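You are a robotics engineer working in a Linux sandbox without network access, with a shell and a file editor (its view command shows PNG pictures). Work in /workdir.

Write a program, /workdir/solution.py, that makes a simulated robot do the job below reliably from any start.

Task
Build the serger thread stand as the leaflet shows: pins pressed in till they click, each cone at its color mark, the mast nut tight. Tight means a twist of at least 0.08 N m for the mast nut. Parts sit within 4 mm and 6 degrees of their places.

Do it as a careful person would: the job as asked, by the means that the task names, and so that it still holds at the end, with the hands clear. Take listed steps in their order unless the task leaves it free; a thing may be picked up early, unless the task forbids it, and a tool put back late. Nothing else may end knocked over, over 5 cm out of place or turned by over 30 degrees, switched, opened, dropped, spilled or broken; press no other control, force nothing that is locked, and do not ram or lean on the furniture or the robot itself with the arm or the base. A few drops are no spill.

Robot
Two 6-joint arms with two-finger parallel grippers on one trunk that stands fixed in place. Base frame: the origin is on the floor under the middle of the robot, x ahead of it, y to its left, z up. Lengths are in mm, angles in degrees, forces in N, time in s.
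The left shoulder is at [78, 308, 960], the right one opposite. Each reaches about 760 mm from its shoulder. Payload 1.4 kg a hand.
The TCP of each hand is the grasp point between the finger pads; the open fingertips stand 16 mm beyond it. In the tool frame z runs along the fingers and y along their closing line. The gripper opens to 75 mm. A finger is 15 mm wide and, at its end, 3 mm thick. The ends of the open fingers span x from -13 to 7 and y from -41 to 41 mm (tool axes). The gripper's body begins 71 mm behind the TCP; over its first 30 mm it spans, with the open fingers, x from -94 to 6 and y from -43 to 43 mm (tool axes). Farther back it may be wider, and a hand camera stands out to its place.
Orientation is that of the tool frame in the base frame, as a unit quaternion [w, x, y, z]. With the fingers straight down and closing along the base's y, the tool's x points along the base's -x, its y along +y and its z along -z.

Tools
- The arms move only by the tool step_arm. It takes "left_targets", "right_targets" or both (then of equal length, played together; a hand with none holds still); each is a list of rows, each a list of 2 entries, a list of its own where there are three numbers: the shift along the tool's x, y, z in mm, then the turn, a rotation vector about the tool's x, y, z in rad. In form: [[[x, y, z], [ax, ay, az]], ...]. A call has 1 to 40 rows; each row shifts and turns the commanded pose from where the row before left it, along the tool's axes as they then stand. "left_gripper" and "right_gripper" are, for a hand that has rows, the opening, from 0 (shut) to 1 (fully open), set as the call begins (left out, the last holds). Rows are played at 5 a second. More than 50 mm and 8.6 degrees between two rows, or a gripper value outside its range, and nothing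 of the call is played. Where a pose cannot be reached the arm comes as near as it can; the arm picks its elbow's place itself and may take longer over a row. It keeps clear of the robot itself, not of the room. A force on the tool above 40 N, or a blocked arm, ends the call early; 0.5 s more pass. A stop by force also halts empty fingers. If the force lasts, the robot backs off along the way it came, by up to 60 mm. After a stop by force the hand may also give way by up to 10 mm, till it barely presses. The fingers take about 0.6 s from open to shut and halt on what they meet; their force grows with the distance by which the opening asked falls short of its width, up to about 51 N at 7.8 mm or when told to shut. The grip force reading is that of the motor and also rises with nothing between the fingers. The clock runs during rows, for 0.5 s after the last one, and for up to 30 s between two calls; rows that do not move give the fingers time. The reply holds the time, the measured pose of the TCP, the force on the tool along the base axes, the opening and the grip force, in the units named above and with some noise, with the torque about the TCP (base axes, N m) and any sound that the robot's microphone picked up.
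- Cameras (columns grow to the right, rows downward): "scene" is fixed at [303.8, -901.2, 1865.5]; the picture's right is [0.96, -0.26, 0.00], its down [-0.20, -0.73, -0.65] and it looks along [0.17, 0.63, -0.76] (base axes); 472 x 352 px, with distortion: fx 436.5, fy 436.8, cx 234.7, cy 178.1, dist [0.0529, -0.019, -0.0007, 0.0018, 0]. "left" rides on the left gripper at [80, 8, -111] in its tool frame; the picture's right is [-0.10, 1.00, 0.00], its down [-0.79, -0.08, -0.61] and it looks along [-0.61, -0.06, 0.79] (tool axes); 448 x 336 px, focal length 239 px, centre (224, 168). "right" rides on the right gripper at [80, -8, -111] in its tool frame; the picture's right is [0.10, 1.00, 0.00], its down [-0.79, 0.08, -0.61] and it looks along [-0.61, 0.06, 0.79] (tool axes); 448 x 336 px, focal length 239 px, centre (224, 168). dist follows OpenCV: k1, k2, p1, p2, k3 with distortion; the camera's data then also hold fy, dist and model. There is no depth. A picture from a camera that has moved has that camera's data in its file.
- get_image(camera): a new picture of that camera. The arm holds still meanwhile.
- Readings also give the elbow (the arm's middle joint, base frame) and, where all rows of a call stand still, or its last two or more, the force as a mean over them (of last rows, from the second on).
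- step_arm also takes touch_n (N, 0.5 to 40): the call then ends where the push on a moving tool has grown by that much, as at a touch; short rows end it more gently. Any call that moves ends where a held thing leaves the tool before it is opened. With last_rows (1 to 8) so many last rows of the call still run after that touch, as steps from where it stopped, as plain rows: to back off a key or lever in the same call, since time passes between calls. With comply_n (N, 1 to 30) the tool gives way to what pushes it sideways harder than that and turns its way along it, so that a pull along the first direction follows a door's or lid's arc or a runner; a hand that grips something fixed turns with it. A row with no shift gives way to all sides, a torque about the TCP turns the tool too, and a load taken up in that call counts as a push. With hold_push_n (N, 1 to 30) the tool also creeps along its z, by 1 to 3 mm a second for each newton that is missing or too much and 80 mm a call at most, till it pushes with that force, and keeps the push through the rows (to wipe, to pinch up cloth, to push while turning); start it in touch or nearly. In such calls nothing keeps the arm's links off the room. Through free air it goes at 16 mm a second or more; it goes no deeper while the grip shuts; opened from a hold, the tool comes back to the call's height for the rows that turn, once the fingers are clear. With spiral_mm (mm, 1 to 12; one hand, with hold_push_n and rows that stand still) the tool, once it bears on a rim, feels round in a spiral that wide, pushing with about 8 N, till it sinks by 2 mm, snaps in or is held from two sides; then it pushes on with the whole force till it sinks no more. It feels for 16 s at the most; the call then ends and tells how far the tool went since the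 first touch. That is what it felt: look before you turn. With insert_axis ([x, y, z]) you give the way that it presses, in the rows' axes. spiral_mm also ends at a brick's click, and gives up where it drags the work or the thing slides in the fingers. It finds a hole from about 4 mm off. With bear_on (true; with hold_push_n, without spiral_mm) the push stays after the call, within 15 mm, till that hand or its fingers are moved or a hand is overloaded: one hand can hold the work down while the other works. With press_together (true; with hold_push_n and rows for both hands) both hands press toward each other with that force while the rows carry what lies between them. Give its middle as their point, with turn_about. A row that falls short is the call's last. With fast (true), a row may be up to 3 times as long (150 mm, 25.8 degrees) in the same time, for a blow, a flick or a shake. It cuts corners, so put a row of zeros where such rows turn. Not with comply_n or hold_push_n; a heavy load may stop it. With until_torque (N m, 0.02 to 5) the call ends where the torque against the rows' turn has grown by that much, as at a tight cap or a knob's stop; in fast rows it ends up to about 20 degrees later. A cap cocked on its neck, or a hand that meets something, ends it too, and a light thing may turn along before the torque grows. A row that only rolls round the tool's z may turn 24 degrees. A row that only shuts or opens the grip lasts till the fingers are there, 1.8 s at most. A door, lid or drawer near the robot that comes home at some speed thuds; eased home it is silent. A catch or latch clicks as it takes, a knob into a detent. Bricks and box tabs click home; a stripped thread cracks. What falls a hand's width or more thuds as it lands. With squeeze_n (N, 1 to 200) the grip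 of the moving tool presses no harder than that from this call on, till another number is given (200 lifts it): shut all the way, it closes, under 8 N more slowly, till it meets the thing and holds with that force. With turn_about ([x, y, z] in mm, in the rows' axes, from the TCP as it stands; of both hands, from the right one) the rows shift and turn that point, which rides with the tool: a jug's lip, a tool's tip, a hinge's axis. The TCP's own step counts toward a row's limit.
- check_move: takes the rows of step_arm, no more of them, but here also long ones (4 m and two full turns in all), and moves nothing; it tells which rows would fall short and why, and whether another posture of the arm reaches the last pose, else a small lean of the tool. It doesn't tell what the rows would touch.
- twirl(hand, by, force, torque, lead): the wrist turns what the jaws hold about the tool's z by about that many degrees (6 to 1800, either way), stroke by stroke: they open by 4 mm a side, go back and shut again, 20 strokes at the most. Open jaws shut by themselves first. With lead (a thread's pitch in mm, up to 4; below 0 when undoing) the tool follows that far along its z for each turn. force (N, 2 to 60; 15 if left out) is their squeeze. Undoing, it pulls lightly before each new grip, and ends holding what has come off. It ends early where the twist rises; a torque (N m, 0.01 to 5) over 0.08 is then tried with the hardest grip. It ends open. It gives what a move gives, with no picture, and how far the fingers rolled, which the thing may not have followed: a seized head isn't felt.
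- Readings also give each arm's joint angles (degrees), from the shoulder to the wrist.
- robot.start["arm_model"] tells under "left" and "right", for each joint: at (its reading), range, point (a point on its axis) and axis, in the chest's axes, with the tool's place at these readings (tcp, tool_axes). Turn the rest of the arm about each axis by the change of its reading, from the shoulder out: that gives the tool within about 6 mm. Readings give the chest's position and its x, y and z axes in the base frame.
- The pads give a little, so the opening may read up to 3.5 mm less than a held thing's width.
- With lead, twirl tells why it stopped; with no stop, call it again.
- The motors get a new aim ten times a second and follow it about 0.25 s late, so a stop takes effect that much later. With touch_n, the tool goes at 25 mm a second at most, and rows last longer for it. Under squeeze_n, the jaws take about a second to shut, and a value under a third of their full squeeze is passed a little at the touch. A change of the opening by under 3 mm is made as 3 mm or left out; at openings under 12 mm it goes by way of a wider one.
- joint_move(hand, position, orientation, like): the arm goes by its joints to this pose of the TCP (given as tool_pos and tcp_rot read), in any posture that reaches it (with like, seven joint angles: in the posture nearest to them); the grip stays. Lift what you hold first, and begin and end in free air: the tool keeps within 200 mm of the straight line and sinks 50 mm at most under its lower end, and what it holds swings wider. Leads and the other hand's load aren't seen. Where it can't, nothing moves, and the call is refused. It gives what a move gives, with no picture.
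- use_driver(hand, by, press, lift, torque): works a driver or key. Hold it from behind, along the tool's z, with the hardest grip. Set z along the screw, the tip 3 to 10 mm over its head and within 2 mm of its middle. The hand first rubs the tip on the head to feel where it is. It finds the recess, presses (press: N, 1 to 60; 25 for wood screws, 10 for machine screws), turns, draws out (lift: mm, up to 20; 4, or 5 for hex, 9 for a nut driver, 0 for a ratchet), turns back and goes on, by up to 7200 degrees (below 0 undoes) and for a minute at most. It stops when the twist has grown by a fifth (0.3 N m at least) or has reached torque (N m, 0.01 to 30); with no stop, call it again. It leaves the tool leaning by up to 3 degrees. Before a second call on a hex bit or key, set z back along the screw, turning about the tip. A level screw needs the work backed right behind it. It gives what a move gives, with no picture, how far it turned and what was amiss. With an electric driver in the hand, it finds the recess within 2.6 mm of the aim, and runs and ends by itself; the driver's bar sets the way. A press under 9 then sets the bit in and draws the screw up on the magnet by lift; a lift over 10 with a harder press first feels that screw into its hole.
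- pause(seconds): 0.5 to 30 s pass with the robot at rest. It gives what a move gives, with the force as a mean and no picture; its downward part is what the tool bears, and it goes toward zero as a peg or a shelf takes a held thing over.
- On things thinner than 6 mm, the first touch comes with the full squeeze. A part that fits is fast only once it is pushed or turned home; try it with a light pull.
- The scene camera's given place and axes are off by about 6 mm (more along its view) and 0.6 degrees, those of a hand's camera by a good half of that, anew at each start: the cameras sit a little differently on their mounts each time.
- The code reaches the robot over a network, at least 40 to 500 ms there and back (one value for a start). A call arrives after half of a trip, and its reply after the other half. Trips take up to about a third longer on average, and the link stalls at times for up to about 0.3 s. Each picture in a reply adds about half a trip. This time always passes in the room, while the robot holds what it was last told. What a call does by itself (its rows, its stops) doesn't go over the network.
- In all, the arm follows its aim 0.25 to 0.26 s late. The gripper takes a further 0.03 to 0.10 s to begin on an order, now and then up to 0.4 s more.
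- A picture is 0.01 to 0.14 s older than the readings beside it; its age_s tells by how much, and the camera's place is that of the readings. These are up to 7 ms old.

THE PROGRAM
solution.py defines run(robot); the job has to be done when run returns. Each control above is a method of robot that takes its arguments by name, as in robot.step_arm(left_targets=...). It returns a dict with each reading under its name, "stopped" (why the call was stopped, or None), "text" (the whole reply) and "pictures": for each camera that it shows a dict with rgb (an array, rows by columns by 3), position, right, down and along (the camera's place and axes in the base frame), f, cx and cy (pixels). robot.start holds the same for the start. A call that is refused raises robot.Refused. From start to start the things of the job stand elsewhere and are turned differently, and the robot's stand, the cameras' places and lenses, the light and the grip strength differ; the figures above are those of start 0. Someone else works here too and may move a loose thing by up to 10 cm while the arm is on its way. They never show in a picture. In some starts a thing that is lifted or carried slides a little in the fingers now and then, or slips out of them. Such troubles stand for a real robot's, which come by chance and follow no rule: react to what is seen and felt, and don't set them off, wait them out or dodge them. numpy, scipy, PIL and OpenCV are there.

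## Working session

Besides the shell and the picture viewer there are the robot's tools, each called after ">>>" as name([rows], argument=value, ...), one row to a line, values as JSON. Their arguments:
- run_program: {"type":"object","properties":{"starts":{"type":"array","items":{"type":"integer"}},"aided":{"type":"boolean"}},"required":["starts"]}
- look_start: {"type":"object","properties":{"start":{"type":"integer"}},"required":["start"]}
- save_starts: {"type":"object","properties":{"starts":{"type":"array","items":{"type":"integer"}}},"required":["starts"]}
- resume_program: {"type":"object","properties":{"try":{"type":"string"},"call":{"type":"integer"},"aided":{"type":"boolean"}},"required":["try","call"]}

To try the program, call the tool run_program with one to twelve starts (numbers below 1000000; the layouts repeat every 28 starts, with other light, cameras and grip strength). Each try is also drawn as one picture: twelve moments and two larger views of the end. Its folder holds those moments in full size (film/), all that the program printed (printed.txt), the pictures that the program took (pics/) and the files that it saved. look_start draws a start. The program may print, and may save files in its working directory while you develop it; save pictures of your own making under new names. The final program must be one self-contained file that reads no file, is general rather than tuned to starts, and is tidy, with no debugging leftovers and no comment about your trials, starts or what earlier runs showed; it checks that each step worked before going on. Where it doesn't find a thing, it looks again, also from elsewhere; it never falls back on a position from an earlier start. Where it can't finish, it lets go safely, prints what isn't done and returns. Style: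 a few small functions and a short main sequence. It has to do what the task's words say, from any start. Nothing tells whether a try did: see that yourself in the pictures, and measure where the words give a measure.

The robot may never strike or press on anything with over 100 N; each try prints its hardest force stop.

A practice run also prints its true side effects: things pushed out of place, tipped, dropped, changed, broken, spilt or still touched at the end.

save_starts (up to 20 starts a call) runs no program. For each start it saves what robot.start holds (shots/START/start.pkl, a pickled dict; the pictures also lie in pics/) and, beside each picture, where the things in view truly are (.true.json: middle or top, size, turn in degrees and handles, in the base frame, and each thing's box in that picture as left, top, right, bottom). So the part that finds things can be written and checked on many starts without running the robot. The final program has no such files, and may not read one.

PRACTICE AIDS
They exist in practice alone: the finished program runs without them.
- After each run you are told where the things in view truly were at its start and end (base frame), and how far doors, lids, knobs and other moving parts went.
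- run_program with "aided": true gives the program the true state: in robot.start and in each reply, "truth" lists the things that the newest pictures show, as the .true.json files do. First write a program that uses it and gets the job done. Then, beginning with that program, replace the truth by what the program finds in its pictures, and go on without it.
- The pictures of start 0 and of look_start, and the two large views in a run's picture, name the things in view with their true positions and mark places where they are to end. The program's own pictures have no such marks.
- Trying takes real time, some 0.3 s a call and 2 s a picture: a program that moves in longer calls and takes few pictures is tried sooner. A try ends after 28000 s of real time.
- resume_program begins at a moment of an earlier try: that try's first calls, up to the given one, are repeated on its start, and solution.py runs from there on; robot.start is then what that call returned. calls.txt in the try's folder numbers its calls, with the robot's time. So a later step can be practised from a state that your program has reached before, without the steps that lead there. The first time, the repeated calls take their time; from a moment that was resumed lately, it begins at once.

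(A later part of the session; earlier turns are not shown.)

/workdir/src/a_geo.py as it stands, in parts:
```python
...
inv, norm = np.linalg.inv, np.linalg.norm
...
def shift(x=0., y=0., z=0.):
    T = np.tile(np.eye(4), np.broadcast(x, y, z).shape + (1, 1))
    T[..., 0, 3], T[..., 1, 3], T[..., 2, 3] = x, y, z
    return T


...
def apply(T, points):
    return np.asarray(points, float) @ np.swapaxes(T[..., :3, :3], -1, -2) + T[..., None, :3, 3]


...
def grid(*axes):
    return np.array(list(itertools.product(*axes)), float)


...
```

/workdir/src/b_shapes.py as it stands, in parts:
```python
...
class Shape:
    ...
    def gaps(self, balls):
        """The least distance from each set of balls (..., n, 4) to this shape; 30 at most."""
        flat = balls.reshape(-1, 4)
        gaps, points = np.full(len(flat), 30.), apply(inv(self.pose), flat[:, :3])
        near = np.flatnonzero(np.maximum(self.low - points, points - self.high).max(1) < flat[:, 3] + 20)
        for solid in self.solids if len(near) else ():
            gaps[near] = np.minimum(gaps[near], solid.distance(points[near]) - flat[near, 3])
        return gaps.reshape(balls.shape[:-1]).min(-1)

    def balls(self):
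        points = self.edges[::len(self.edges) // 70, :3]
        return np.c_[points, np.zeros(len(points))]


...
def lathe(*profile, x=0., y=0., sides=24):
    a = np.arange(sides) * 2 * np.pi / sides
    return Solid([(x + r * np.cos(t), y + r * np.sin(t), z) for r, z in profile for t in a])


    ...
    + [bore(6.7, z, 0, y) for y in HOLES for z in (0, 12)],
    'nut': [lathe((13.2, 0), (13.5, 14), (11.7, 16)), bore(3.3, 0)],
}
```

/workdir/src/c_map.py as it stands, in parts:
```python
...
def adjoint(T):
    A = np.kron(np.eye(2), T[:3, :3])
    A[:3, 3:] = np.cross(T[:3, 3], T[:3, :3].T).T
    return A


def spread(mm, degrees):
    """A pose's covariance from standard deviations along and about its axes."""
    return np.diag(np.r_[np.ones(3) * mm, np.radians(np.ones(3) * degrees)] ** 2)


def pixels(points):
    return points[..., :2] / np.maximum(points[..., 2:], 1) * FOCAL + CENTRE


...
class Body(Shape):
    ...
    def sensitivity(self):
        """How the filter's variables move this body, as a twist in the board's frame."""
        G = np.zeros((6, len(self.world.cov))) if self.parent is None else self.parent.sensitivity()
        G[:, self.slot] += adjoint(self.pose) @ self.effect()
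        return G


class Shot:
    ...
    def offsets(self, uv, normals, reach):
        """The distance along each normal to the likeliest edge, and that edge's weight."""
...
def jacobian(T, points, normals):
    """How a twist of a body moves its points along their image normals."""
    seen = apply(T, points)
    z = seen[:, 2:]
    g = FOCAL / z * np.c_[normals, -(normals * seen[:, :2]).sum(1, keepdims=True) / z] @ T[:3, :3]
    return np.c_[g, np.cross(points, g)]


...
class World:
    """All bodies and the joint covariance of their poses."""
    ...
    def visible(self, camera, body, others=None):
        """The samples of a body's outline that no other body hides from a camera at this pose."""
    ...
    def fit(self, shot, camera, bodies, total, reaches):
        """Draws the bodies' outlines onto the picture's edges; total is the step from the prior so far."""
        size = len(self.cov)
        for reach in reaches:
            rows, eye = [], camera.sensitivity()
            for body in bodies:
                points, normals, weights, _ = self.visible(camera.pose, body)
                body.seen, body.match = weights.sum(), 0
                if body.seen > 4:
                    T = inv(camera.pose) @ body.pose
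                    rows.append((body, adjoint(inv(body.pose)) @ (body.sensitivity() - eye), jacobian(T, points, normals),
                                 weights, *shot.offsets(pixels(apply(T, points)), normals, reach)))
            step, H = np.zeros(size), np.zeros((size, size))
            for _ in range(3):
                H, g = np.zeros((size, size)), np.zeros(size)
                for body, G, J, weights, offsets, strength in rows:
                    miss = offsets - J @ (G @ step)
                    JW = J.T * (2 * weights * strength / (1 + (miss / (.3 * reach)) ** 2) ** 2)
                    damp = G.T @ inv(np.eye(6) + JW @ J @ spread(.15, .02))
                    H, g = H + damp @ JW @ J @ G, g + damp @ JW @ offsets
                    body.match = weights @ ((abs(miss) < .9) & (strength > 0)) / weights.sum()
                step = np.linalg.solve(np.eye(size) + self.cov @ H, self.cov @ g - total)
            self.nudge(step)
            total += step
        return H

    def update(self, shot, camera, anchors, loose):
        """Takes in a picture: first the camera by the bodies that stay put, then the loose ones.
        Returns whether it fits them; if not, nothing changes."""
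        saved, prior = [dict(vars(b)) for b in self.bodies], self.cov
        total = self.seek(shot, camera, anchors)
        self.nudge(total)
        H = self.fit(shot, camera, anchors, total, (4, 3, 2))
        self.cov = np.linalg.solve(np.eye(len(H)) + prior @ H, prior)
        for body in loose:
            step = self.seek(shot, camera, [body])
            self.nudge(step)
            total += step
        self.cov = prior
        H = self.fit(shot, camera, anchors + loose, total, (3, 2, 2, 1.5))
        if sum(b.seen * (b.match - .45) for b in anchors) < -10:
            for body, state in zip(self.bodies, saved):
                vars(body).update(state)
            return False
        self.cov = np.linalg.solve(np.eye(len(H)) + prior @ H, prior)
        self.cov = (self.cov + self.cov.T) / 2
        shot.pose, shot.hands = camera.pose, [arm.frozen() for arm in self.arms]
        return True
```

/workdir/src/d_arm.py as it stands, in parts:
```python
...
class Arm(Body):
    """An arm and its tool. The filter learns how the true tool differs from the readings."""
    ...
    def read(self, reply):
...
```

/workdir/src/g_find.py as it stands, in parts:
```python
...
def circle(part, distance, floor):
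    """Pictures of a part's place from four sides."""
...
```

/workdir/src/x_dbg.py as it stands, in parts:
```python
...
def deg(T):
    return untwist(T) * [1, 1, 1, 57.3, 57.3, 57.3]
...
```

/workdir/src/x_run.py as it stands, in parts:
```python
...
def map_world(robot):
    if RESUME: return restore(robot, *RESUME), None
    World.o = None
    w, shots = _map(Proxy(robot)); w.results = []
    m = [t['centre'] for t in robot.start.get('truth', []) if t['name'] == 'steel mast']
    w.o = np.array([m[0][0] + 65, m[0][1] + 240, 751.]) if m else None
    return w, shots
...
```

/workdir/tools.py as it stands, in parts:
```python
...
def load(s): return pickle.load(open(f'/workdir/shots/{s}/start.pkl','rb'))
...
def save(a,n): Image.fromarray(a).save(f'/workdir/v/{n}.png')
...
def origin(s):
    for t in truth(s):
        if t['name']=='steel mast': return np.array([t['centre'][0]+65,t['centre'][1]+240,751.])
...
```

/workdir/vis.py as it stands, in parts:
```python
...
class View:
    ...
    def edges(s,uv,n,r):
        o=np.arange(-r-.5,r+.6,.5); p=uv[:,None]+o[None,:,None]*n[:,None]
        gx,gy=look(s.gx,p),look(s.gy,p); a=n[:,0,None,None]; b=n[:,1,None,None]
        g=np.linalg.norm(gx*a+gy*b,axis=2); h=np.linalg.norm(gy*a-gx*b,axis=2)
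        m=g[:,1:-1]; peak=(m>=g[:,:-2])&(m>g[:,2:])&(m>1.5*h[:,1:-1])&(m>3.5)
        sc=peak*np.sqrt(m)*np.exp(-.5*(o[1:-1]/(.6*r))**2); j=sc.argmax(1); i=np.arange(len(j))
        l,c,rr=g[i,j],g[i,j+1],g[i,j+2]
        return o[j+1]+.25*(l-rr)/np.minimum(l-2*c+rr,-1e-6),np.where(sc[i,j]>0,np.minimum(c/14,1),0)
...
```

View /workdir/v/a.png

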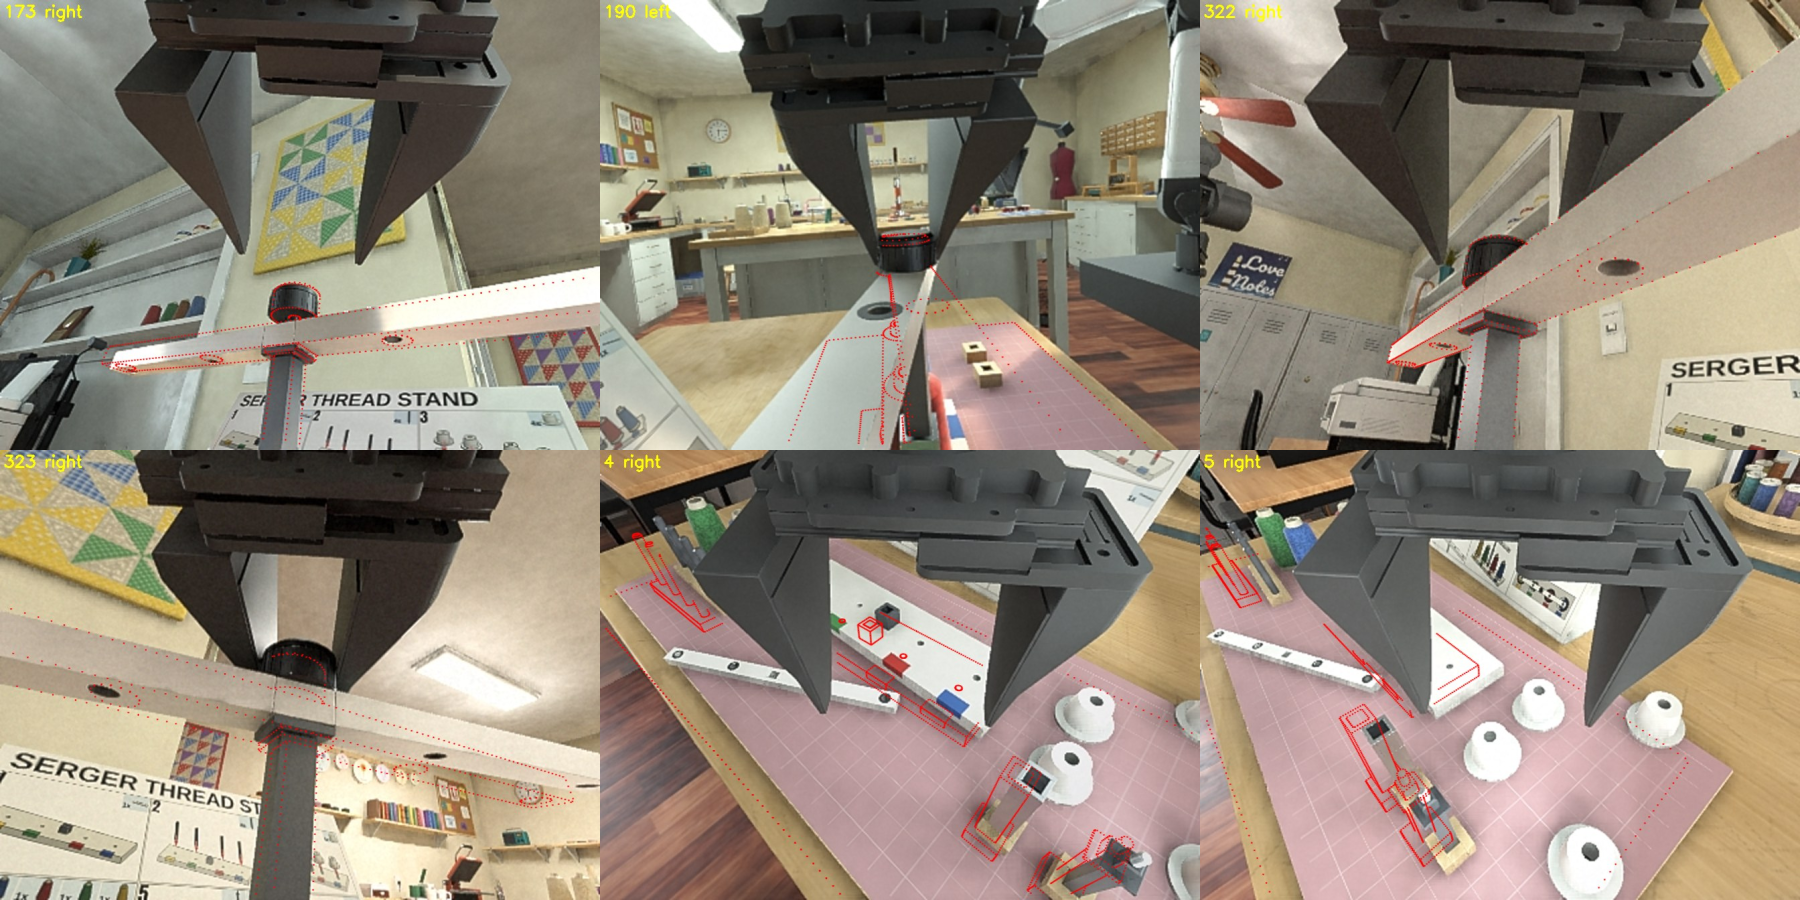

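>>> save_starts(starts=[71,56,58,61,62,63,65,68,72,74,78,80])

```text
shots/71: start.pkl, pics/000_scene.true.json, pics/000_right.true.json, pics/000_left.true.json
shots/56: start.pkl, pics/000_scene.true.json, pics/000_right.true.json, pics/000_left.true.json
shots/58: start.pkl, pics/000_scene.true.json, pics/000_right.true.json, pics/000_left.true.json
shots/61: start.pkl, pics/000_scene.true.json, pics/000_right.true.json, pics/000_left.true.json
shots/62: start.pkl, pics/000_scene.true.json, pics/000_right.true.json, pics/000_left.true.json
shots/63: start.pkl, pics/000_scene.true.json, pics/000_right.true.json, pics/000_left.true.json
shots/65: start.pkl, pics/000_scene.true.json, pics/000_right.true.json, pics/000_left.true.json
shots/68: start.pkl, pics/000_scene.true.json, pics/000_right.true.json, pics/000_left.true.json
shots/72: start.pkl, pics/000_scene.true.json, pics/000_right.true.json, pics/000_left.true.json
shots/74: start.pkl, pics/000_scene.true.json, pics/000_right.true.json, pics/000_left.true.json
shots/78: start.pkl, pics/000_scene.true.json, pics/000_right.true.json, pics/000_left.true.json
shots/80: start.pkl, pics/000_scene.true.json, pics/000_right.true.json, pics/000_left.true.json
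```

```bash
cd /workdir && cat t11.py; cat tools.py | head -30
```

```text
import sys,time
exec(''.join(open('src/'+f).read() for f in ('a_geo.py','b_shapes.py','c_map.py','d_arm.py','e_plan.py','x_dbg.py')))
import tools as tl
class R: pass
def rough_board(arms, shots):
    uv = grid(np.arange(4, 448, 6), np.arange(4, 336, 6)); votes=[]
    for arm, shot in zip(arms, shots):
        camera = arm.local @ arm.camera.local
        rays = np.c_[(uv - CENTRE) / FOCAL, np.ones(len(uv))] @ camera[:3, :3].T
        points = camera[:3, 3] + rays * (751 - camera[2, 3]) / rays[:, 2:]
        vote = sample(shot.colours, 0, uv) - sample(shot.colours, 1, uv) -.15
        votes.append(np.c_[points, vote][(rays[:,2]<-.2)&(sample(shot.colours,3,uv)==0)])
    votes = np.vstack(votes)
    best=[]
    for yaw in range(-30,31,3):
        p=apply(turn('z',-yaw),votes[:,:3]); e=np.arange(-1200,1201,10)
        H=np.histogram2d(p[:,0],p[:,1],(e,e),weights=votes[:,3])[0]
        S=cv2.boxFilter(H,-1,(84,35),normalize=False)
        S=cv2.GaussianBlur(S,(0,0),1.5)
        i,j=np.unravel_index(S.argmax(),S.shape)
        best.append((S.max(),yaw,e[i]+5,e[j]))
    _,yaw,x,y=max(best)
    return turn('z',yaw)@shift(x,y,751)
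ims=[]
for s in range(28):
    r=R(); r.start=tl.load(s); o=tl.origin(s); w=World(); t0=time.time()
    w.trunk=Body(w,'trunk',shift(),spread(0,0)); w.arms=[Arm(w,r,w.trunk,n) for n in ('left','right')]
    w.fixed=[Body(w,k,shift(),spread(0,0)) for k in ('mat','racks','base')]
    shots=[Shot(r.start['pictures'][a.name]['rgb']) for a in w.arms]
    for b in w.fixed: b.known=False
    for arm,sh in zip(w.arms,shots):
        f = Body(w, 'fingers', shift(), spread(0, 0), arm); Shape.__init__(f, fingers(75))
        for _ in range(2): w.update(sh, arm.camera, [f], [])
        f.known=False
    for b in w.fixed: b.known=True
    B=rough_board(w.arms,shots); 
    w.trunk.put(inv(B),adjoint(B)@spread((20,20,3),(.3,.3,3))@adjoint(B).T)
    out='%d rough %s'%(s,deg(shift(*-o)@B)[[0,1,5]])
    for arm,sh in zip(w.arms,shots):
        w.update(sh,arm.camera,w.fixed,[])
        out+=' | '+' '.join('%.2f'%(b.match or -1) for b in w.fixed)
    print(out,deg(shift(*-o)@inv(w.trunk.pose)),'%.1fs'%(time.time()-t0))
import pickle, json, numpy as np, cv2
from PIL import Image
def load(s): return pickle.load(open(f'/workdir/shots/{s}/start.pkl','rb'))
def up(a,k): return cv2.resize(a,None,fx=k,fy=k,interpolation=cv2.INTER_CUBIC)
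def save(a,n): Image.fromarray(a).save(f'/workdir/v/{n}.png')
def grid(ims,cols):
    h=max(i.shape[0] for i in ims); w=max(i.shape[1] for i in ims)
    rows=(len(ims)+cols-1)//cols
    o=np.zeros((rows*h,cols*w,3),np.uint8)
    for k,i in enumerate(ims): o[k//cols*h:k//cols*h+i.shape[0],k%cols*w:k%cols*w+i.shape[1]]=i
    return o
def truth(s):
    out={}
    for c in ('scene','left','right'):
        for t in json.load(open(f'/workdir/shots/{s}/pics/000_{c}.true.json'))['things']:
            out[(t['name'],tuple(t.get('centre',t.get('top'))))]=t
    return [out[k] for k in sorted(out)]
def origin(s):
    for t in truth(s):
        if t['name']=='steel mast': return np.array([t['centre'][0]+65,t['centre'][1]+240,751.])
def proj(c,P):
    d=np.asarray(P,float)-c['position']; z=d@c['along']; x=d@c['right']/z; y=d@c['down']/z
    if c.get('dist') is not None:
        k1,k2,p1,p2,k3=c['dist']; r=x*x+y*y; g=1+k1*r+k2*r*r
        x,y=x*g+2*p1*x*y+p2*(r+2*x*x),y*g+p1*(r+2*y*y)+2*p2*x*y
    return np.stack([c['cx']+c['f']*x,c['cy']+c.get('fy',c['f'])*y],-1)
def rect(c,x0,x1,y0,y1,z,k=1):
    X,Y=np.meshgrid(np.arange(x1,x0,-1/k),np.arange(y1,y0,-1/k),indexing='ij')
    uv=proj(c,np.stack([X,Y,X*0+z],-1)).astype(np.float32)-.5
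    return cv2.remap(c['rgb'],uv[...,0],uv[...,1],cv2.INTER_CUBIC)
```

```bash
cd /workdir && export OMP_NUM_THREADS=1 OPENBLAS_NUM_THREADS=1 && cat > t23.py <<'E'
from lib import *
class R: pass
starts=[int(a) for a in sys.argv[1:]]
ims=[]
for s in starts:
    r=R(); r.start=tl.load(s); o=tl.origin(s)
    w,shots=map_world(r)
    out='%d'%s
    for arm,sh in zip(w.arms,shots):
        out+=' | cam %s err %s'%(deg(inv(Arm(World(),r,None,arm.name).camera.local)@arm.camera.local).round(1),deg(inv(arm.reading)@arm.local).round(1))
        im=cv2.resize(sh.rgb,None,fx=2,fy=2)
        for b in w.fixed:
            p=w.visible(sh.pose,b)[0]
            for u,v in (pixels(apply(inv(sh.pose)@b.pose,p))+.5)*2: cv2.circle(im,(int(u),int(v)),1,(255,0,0),-1)
        ims.append(im[::-1,::-1])
    print(out,deg(shift(*-o)@inv(w.trunk.pose)).round(1))
tl.save(tl.grid(ims[:4],2),'a')
E
python t23.py 71 56 58 61 62 63 65 68 72 74 78 80
```

```text
71 | cam [-1.4 -1.8 -1.7 -0.2 -0.1 -0.1] err [-4.9  9.7 -1.7  1.7 -1.9 -1. ] | cam [ 2.3  4.  -5.6  0.2  0.   0.3] err [ 0.2 -9.3 -1.4  1.1 -0.5 -0.9] [ 5.9 17.   0.9  0.1  0.1  0.9]
56 | cam [ 0.2 -1.  -8.2  0.1  0.   0.1] err [-0.5 -0.9  1.8  1.2  0.9 -0.3] | cam [-1.8 -0.6 -6.2  0.1  0.2  0.1] err [ 3.6  1.5 -1.7  0.5  1.3 -1.8] [-5.4  1.2 -0.9  0.1 -0.1 -0.3]
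58 | cam [-1.1  2.1 -6.9 -0.   0.1  0. ] err [-3.7  0.2  1.  -0.1 -0.8  2.1] | cam [-3.9 -6.3 -2.4  0.1  0.1  0.2] err [ 4.2  1.3 -1.6 -1.8  1.3 -2.8] [-1.5 -3.3  0.3 -0.  -0.  -0.4]
61 | cam [ 2.6  0.4 -8.8  0.1  0.1  0. ] err [ 6.8 -8.   3.6  1.8  3.   2.2] | cam [ 0.4 -2.6  1.5 -0.1  0.  -0.1] err [-5.7  1.  -0.7 -0.1 -1.   3.2] [ 0.5  2.  -0.3 -0.  -0.   1.4]
62 | cam [ 2.5 -2.5  5.5 -0.  -0.  -0.3] err [ 0.4 -1.   1.7  2.1  1.2  1.6] | cam [-1.3  3.6 -6.3 -0.  -0.   0.1] err [-4.  -2.7 -1.7 -0.  -2.9 -0.1] [-0.2  6.4  0.1 -0.   0.   0.6]
63 | cam [ 1.  -1.   2.6  0.2  0.1 -0.1] err [-2.2 -1.   1.3 -1.   1.4 -2.3] | cam [-1.5 -0.7 -5.3  0.1 -0.  -0. ] err [ 4.   5.3  4.2 -2.1  0.9  0.1] [ 1.  -7.  -0.2 -0.1 -0.  -0.7]
65 | cam [-2.4  1.3 -0.2 -0.  -0.1 -0.3] err [ 0.9  3.7  2.2 -1.1  1.5 -0.6] | cam [ 0.5 -1.3 -5.5 -0.   0.2  0.2] err [ 3.5 -1.8  1.2  1.6  1.5 -0.4] [-2.5 -0.3 -0.8  0.  -0.1 -0.4]
68 | cam [ 1.4 -3.2  0.5  0.   0.1 -0.1] err [-4.9  5.9 -0.1  0.3 -1.4 -1. ] | cam [ 0.7 -0.8 -2.3  0.3  0.1  0. ] err [-2.4 -2.9  0.3  1.3 -2.9 -4.1] [ 2.   3.1  1.7 -0.1  0.2 -0.2]
72 | cam [-2.4  1.7  0.3  0.1 -0.  -0.1] err [ 0.9 -5.4  4.4  0.8  1.6  3.3] | cam [-0.3  1.5  5.6 -0.1  0.   0. ] err [-1.7  5.4  4.9 -2.   1.4 -2.5] [-4.1 -2.2  0.5  0.  -0.  -0.1]
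74 | cam [ 1.7 -1.5  2.  -0.1  0.  -0.2] err [-2.6 -6.4 -0.9  2.2 -2.9 -1. ] | cam [ 0.1  0.4  2.6 -0.1  0.1  0.2] err [-2.1  2.2 -2.2  1.1 -0.4  1.3] [ 3.3  1.3  0.7  0.1  0.1 -0.9]
78 | cam [ 3.8  1.2  4.  -0.2 -0.1 -0.5] err [-0.5  1.2  1.5 -0.9  0.   1. ] | cam [-0.5 -0.8 -0.2  0.3 -0.   0.1] err [ 0.3 -1.2  0.2  1.5  0.7 -0.6] [-0.6  0.7  0.1  0.1 -0.  -0.2]
80 | cam [-0.5 -1.6 -4.3  0.1  0.1  0. ] err [ 0.9 -0.7  3.   0.5  1.6  0.4] | cam [ 0.3  2.3  5.4 -0.2  0.1  0.4] err [ 0.2  1.2  0.   0.8 -0.5 -1.3] [-1.8  2.8  0.1  0.  -0.   0.2]
```

View /workdir/v/a.png

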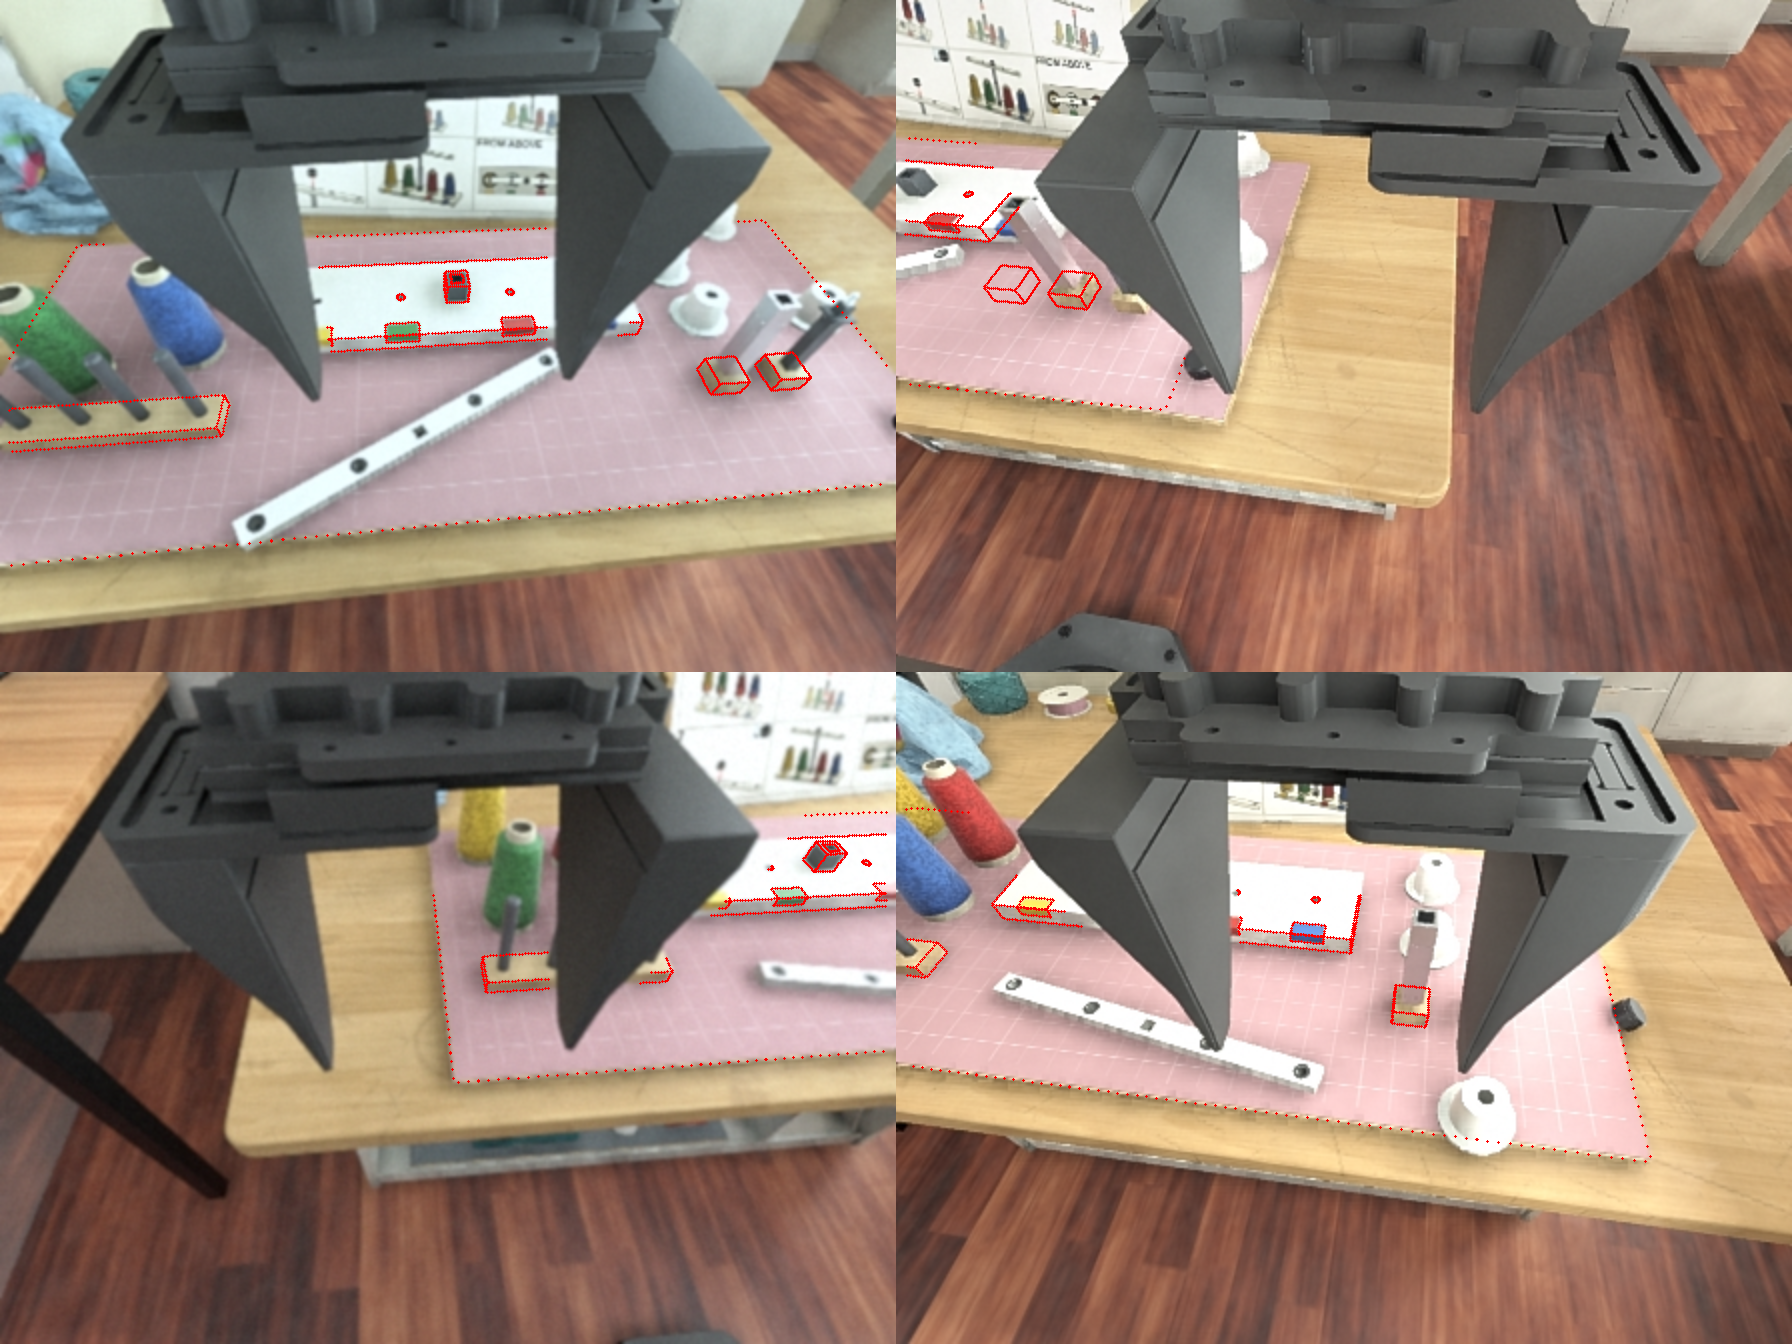

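```bash
cd /workdir && grep -h " locate nut" runs/025_start*/printed.txt | sed -e 's/ locate nut dark//' -e 's/axis//' | awk '{$1=$1};1' | cut -c1-100 | pr -2 -t -w 190; grep -h " locate [hcb]" runs/025_start*/printed.txt | awk '{k=$2; s=$5; gsub(/[\[\]]/,"",s); e=$NF; gsub("e","",e); if (e+0>4 || s+0<0.75) print}' | awk '{$1=$1};1' | cut -c1-110 | pr -2 -t -w 220 | head -30
```

```text
True [0.99 0.91 0.88] [ -45. -426. 3.] [ 0.16 -0.82 0.54] e2.5				       True [1.08 0.95 0.93] [-103. -381. 9.] [-0. 0.01 1. ] e1.1
True [0.99 0.99 0.97] [ -44. -429. 2.] [-0.32 0.18 0.93] e1.1				       True [1.13 1.11 0.97] [-104. -381. 8.] [0. 0. 1.] e0.6
True [0.78 0.75 0.71] [ -45. -429. 3.] [-0.33 0.15 0.93] e1.2				       True [1.03 1.02 0.92] [-104. -381. 8.] [ 0.01 -0.01 1. ] e0.4
True [0.98 0.93 0.93] [ -45. -429. 3.] [-0.04 -0.45 0.89] e1.0				       True [0.85 0.75 0.5 ] [206. 327. 30.] [-0.24 -0. 0.97] e790.3
True [0.95 0.94 0.86] [ -46. -429. 4.] [ 0.04 -0.59 0.81] e1.3				       True [0.64 0.56 0.55] [40. 9. 38.] [ 0.11 -0.99 0.08] e468.8
True [1.06 1. 0.91] [-150. -346. 8.] [ 0. -0. 1.] e0.6					       True [0.9 0.65 0.63] [42. -0. 34.] [ 0. -1. -0.] e461.0
True [1.04 0.98 0.91] [ -16. -440. -5.] [-0.52 0.12 0.84] e9.0				       True [0.68 0.67 0.63] [46. 1. 32.] [ 0.97 0.25 -0.04] e463.0
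True [1.03 0.98 0.95] [ -21. -437. 4.] [ 0.05 -1. 0.01] e2.2				       True [0.75 0.66 0.65] [42. 1. 33.] [ 1. 0.02 -0.05] e461.8
True [0.95 0.93 0.85] [ -20. -437. 3.] [ 0.08 -1. 0.05] e0.9				       False [] [42. 1. 33.] [ 1. 0.02 -0.05] e461.8
True [0.98 0.97 0.96] [ -21. -437. 3.] [ 0.1 -0.99 0.03] e1.4				       False [0.57 0.49 0.46] [215. 145. 2.] [-0.03 -1. 0.03] e664.6
True [0.94 0.71 0.71] [ -20. -437. 3.] [ 0.1 -1. 0.01] e1.1				       False [0.48 0.42 0.35] [214. 145. 2.] [-0.16 -0.99 0.02] e663.8
True [0.99 0.9 0.78] [-141. -329. 8.] [-0.01 -0. 1. ] e0.4				       True [0.67 0.64 0.59] [ 24. -13. 40.] [-0.23 0.05 -0.97] e443.0
True [1.04 0.9 0.81] [ -87. -397. 8.] [-0.01 -0. 1. ] e0.7				       True [0.81 0.81 0.73] [45. 1. 32.] [ 0.93 0.35 -0.09] e463.0
True [1.15 1.02 0.66] [-133. -357. 8.] [ 0.01 -0.01 1. ] e0.6				       False [] [45. 1. 32.] [ 0.93 0.35 -0.09] e463.0
True [1.12 1.11 0.96] [-133. -357. 8.] [-0. 0. 1.] e0.7					       False [0.48 0.46 0.45] [266. 540. 3.] [ 0.5 -0.87 0.01] e1044.5
True [1.16 1.15 1.07] [-134. -356. 7.] [-0.01 0.02 1. ] e1.6				       False [0.52 0.46 0.45] [377. 479. 2.] [ 0.1 -0.99 0.02] e1035.4
False [0 0] [-134. -357. 8.] [-0.01 0.04 1. ] e0.5					       False [0.5 0.48 0.43] [389. 484. 2.] [ 0.22 -0.98 0.02] e1045.5
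False [0.41 0.4 0.32] [ 12. -75. 35.] [1. 0.03 0.02] e318.6				       True [0.68 0.65 0.57] [45. 4. 32.] [ 0.2 0.22 -0.96] e465.4
False [0 0 0] [ 12. -75. 35.] [1. 0.03 0.02] e318.6					       False [0.58 0.53 0.45] [45. 2. 29.] [-0.74 -0.55 0.38] e463.6
True [0.7 0.35 0.33] [12. 63. 32.] [-0.7 -0.05 -0.71] e445.2				       True [0.81 0.68 0.55] [-109. -436. -3.] [ 0. -0.01 1. ] e7.0
True [0.77 0.68 0.54] [48. 2. 31.] [0.09 0.02 1. ] e402.8				       True [0.92 0.87 0.85] [-113. -433. 3.] [-0.02 -1. 0. ] e1.1
False [] [48. 2. 31.] [0.09 0.02 1. ] e402.8						       True [0.86 0.85 0.82] [-112. -433. 2.] [-0.06 -1. -0.01] e0.7
True [0.8 0.48 0.35] [ 24. -113. 34.] [ 0.1 -0.2 0.98] e292.0				       True [0.9 0.88 0.88] [-112. -433. 2.] [-0.09 -0.99 -0.05] e0.6
False [0 0 0] [ 24. -113. 34.] [ 0.1 -0.2 0.98] e292.0					       True [0.84 0.82 0.76] [-113. -433. 3.] [-0.07 -1. 0. ] e0.9
False [0 0] [ 24. -113. 34.] [ 0.1 -0.2 0.98] e292.0					       True [1.1 0.97 0.75] [-114. -367. 8.] [-0.01 0.01 1. ] e0.8
False [0.49 0.42 0.38] [ 30. -23. 35.] [ 0.32 -0.4 0.86] e372.8				       True [1.08 1.07 0.95] [-115. -367. 8.] [-0.01 0. 1. ] e0.5
True [0.76 0.53 0.49] [46. 2. 30.] [0.18 0.09 0.98] e401.9				       True [0.95 0.9 0.68] [ -14. -365. 8.] [0. 0. 1.] e0.7
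False [] [46. 2. 30.] [0.18 0.09 0.98] e401.9						       True [0.93 0.91 0.87] [ -73. -441. -3.] [-0.27 0.42 0.87] e6.1
True [0.71 0.62 0.38] [ 24. -113. 33.] [ 0.26 -0.28 0.92] e291.9			       True [1.02 0.99 0.85] [ -75. -438. 4.] [-0.09 -1. -0.03] e2.0
False [0 0 0] [ 24. -113. 33.] [ 0.26 -0.28 0.92] e291.9				       True [0.95 0.93 0.89] [ -75. -438. 3.] [-0.02 -1. -0.06] e0.7
True [0.6 0.55 0.55] [ 18. -122. 32.] [ 0.31 -0.17 0.93] e281.3				       True [1.05 1.03 0.99] [ -75. -438. 4.] [-0.07 -1. -0. ] e1.5
False [0 0 0] [ 18. -122. 32.] [ 0.31 -0.17 0.93] e281.3				       True [0.97 0.95 0.89] [ -74. -439. 2.] [-0.07 -1. 0.01] e1.3
False [0 0] [ 18. -122. 32.] [ 0.31 -0.17 0.93] e281.3					       True [0.98 0.92 0.84] [ -92. -458. -3.] [-0. 0. 1.] e1.8
True [0.79 0.78 0.58] [369. 249. 2.] [-0.29 -0.96 0.02] e787.9				       True [1.07 1.07 1.02] [ -92. -457. -3.] [-0.01 -0.03 1. ] e1.0
True [0.74 0.73 0.61] [385. 245. 2.] [-0.18 -0.98 0.03] e795.3				       True [0.95 0.92 0.91] [ -92. -457. -1.] [ 0.04 -0.07 1. ] e1.9
True [0.82 0.8 0.74] [372. 248. 2.] [-0.27 -0.96 0.04] e789.0
locate cone yellow True [0.69 0.68 0.46] [277. 279. 12.] axis [ 0.97 -0.2 -0.09] e1.9			      locate holder white False [0.56 0.52 0.43] [ 107. -255. 17.] axis [ 0.01 -0.01 1. ] e2.0
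locate holder white False [0 0] [ 105. -255. 17.] axis [ 0. -0. 1.] e0.2				      locate holder white False [0.19 0. 0. ] [ 107. -255. 17.] axis [ 0.01 -0.01 1. ] e2.0
locate holder white False [0.43 0.38 0.38] [410. 210. 6.] axis [ 0. -0. -1.] e397.2			      locate holder white False [0.6 0.55 0.53] [ 246. -128. 6.] axis [0.01 0.01 1. ] e190.0
locate holder white False [0.22 0.22 0.2 ] [410. 210. 6.] axis [ 0. -0. -1.] e397.2			      locate cone yellow True [0.73 0.71 0.46] [158. 350. 51.] axis [-0.04 -0.02 1. ] e2.0
locate holder white False [0.53 0.47 0.43] [223. 79. 11.] axis [-0.18 -0.91 -0.37] e181.8		      locate cone yellow True [0.74 0.42 0.39] [278. 335. 13.] axis [ 1. 0.06 -0.08] e6.5
locate holder white False [0.49 0.48 0.45] [ 106. -262. 16.] axis [ 0. -0. 1.] e7.2			      locate bar white True [1.14 1.09 1.04] [-103. 47. 12.] axis [0.03 0.01 1. ] e5.7
locate holder white False [0.54 0.4 0.37] [402. 343. 11.] axis [ 0.34 -0.87 -0.36] e458.9		      locate holder white True [0.96 0.92 0.76] [ 166. -345. 13.] axis [-0.1 -0.05 0.99] e5.0
locate holder white False [0.32 0.32 0.27] [352. 255. 7.] axis [-0. -0. 1.] e367.6			      locate holder white True [0.91 0.68 0.59] [ 10. -254. 17.] axis [0.01 0.01 1. ] e5.6
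locate holder white False [0.45 0.44 0.43] [209. 249. 11.] axis [ 0.61 -0.7 -0.37] e254.8		      locate holder white True [0.68 0.55 0.43] [ -6. -373. 17.] axis [ 0. -0. 1.] e15.1
```

```bash
cd /workdir && python - <<'E'
import re
def sub(f, a, b, n=1):
    s = open('src/' + f).read()
    assert s.count(a) >= 1, (f, a)
    assert n != 1 or s.count(a) == 1, (f, a, s.count(a))
    open('src/' + f, 'w').write(s.replace(a, b))

# shapes
sub('b_shapes.py', "to this shape; 30 at most.", "to this shape; 35 at most.")
sub('b_shapes.py', "np.full(len(flat), 30.)", "np.full(len(flat), 35.)")
sub('b_shapes.py', "< flat[:, 3] + 20)", "< flat[:, 3] + 35)")
sub('b_shapes.py', "points = self.edges[::len(self.edges) // 70, :3]", "points = np.vstack([self.edges[::len(self.edges) // 70, :3], self.middle])")
sub('b_shapes.py', "lathe((13.2, 0), (13.5, 14), (11.7, 16))", "lathe((13, 0), (13.2, 13.8), (11.5, 15.8))")

# filter
sub('c_map.py', '''        """Draws the bodies' outlines onto the picture's edges; total is the step from the prior so far."""
        size = len(self.cov)
''', '''        """Draws the bodies' outlines onto the picture's edges; total is the step from the prior so far.
        Each outline as a whole may be a little off, or swollen by blur."""
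        size, slack = len(self.cov), np.diag([.15] * 3 + [.0004] * 3 + [.8]) ** 2
''')
sub('c_map.py', '''                    rows.append((body, adjoint(inv(body.pose)) @ (body.sensitivity() - eye), jacobian(T, points, normals),
                                 weights, *shot.offsets(pixels(apply(T, points)), normals, reach)))
''', '''                    G = np.vstack([adjoint(inv(body.pose)) @ (body.sensitivity() - eye), np.zeros(size)])
                    J = np.c_[jacobian(T, points, normals), np.ones(len(points))]
                    rows.append((body, G, J, weights, *shot.offsets(pixels(apply(T, points)), normals, reach)))
''')
sub('c_map.py', "inv(np.eye(6) + JW @ J @ spread(.15, .02))", "inv(np.eye(7) + JW @ J @ slack)")
sub('c_map.py', '''    def update(self, shot, camera, anchors, loose):
        """Takes in a picture: first the camera by the bodies that stay put, then the loose ones.
        Returns whether it fits them; if not, nothing changes."""
        saved, prior = [dict(vars(b)) for b in self.bodies], self.cov
''', '''    def update(self, shot, camera, anchors, loose, proof=-10, doubt=0):
        """Takes in a picture: first the camera by the bodies that stay put, then the loose ones.
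        Returns whether enough of their edges fit to make the proof; if not, nothing changes."""
        saved = [(thing, dict(vars(thing))) for thing in (self, *self.bodies)]
        self.cov = prior = self.cov + doubt
''')
sub('c_map.py', '''        if sum(b.seen * (b.match - .45) for b in anchors) < -10:
            for body, state in zip(self.bodies, saved):
                vars(body).update(state)
''', '''        self.proof = sum(b.seen * (b.match - .45) for b in anchors)
        if self.proof < proof:
            for thing, state in saved:
                vars(thing).update(state)
''')
E
cat > t24.py <<'E'
from lib import *
class R: pass
U=World.update
def upd(self,shot,camera,anchors,loose,*a,**k):
    F=World.fit; 
    r=U(self,shot,camera,anchors,loose,-1000)
    if anchors[0].kind=='mat': OUT.append('%4.0f/%4.0f'%(self.proof,sum(b.seen for b in anchors)))
    return r
World.update=upd
for s in [int(a) for a in os.listdir('shots')]:
    OUT=[]; r=R(); r.start=tl.load(s); o=tl.origin(s)
    w,shots=map_world(r)
    print(s,*OUT,deg(shift(*-o)@inv(w.trunk.pose)).round()[[0,1,5]],end=' || ')
E
export OMP_NUM_THREADS=1 OPENBLAS_NUM_THREADS=1; python t24.py
```

```text
3  308/ 842   77/ 396 [-0. -4. -0.] || 56  163/ 420  154/ 434 [-6.  1. -0.] || 23  159/ 439  148/ 489 [-5.  4. -0.] || 8  227/ 552  273/ 687 [-2.  1. -0.] || 5  228/ 505  297/ 772 [-0.  3.  1.] || 17  240/ 571  237/ 583 [-5.  3. -1.] || 62  189/ 435   54/ 300 [-1.  2.  0.] || 26  177/ 407  105/ 383 [-1.  3.  0.] || 74  330/ 852  212/ 652 [ 3.  0. -1.] || 27  253/ 580   83/ 338 [3. 0. 0.] || 63  304/ 829   68/ 348 [ 2. -5. -1.] || 21  159/ 472  207/ 543 [-6.  1. -1.] || 71  230/ 762   66/ 323 [ 4. -1. -0.] || 9  255/ 620  225/ 631 [-3.  3. -0.] || 2  181/ 507  209/ 577 [-0. -2. -1.] || 68  167/ 439  103/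 391 [ 4.  4. -0.] || 11  194/ 504   44/ 288 [0. 3. 0.] || 25  237/ 575  269/ 716 [-2.  0. -0.] || 13  235/ 541  222/ 670 [-4.  4. -0.] || 6  269/ 743  118/ 374 [-4.  1.  1.] || 14  161/ 395  196/ 606 [-2. -3. -0.] || 19  315/ 826  277/ 687 [-3.  0. -0.] || 80  195/ 468  222/ 545 [-1.  2. -0.] || 65  333/ 772  259/ 651 [-3. -0. -1.] || 72  143/ 343   22/ 177 [ 2. -0.  1.] || 24  165/ 431  191/ 514 [-2.  1. -0.] || 7  190/ 483  228/ 625 [-6.  4. -1.] || 0  133/ 370   73/ 443 [-4.  2.  0.] || 22  219/ 523  214/ 652 [-2.  0. -0.] || 20   42/ 337  203/ 570 [ 0.  7. -1.] || 10  239/ 588  232/ 663 [-1.  1.  0.] || 18  193/ 536  133/ 653 [-1. -3. -1.] || 15  139/ 382   96/ 300 [ 1. -7. -0.] || 58  219/ 500  236/ 666 [-0. -3. -0.] || 12  157/ 421  110/ 415 [ 4.  2. -0.] || 16  182/ 430  110/ 424 [-0.  5.  1.] || 78  220/ 532  249/ 662 [-1. -0. -0.] || 4  336/ 865  302/ 722 [-2. -3.  0.] || 61  201/ 526  181/ 674 [-1.  2.  1.] || 1  206/ 445  109/ 381 [-4.  1. -0.] || 
```

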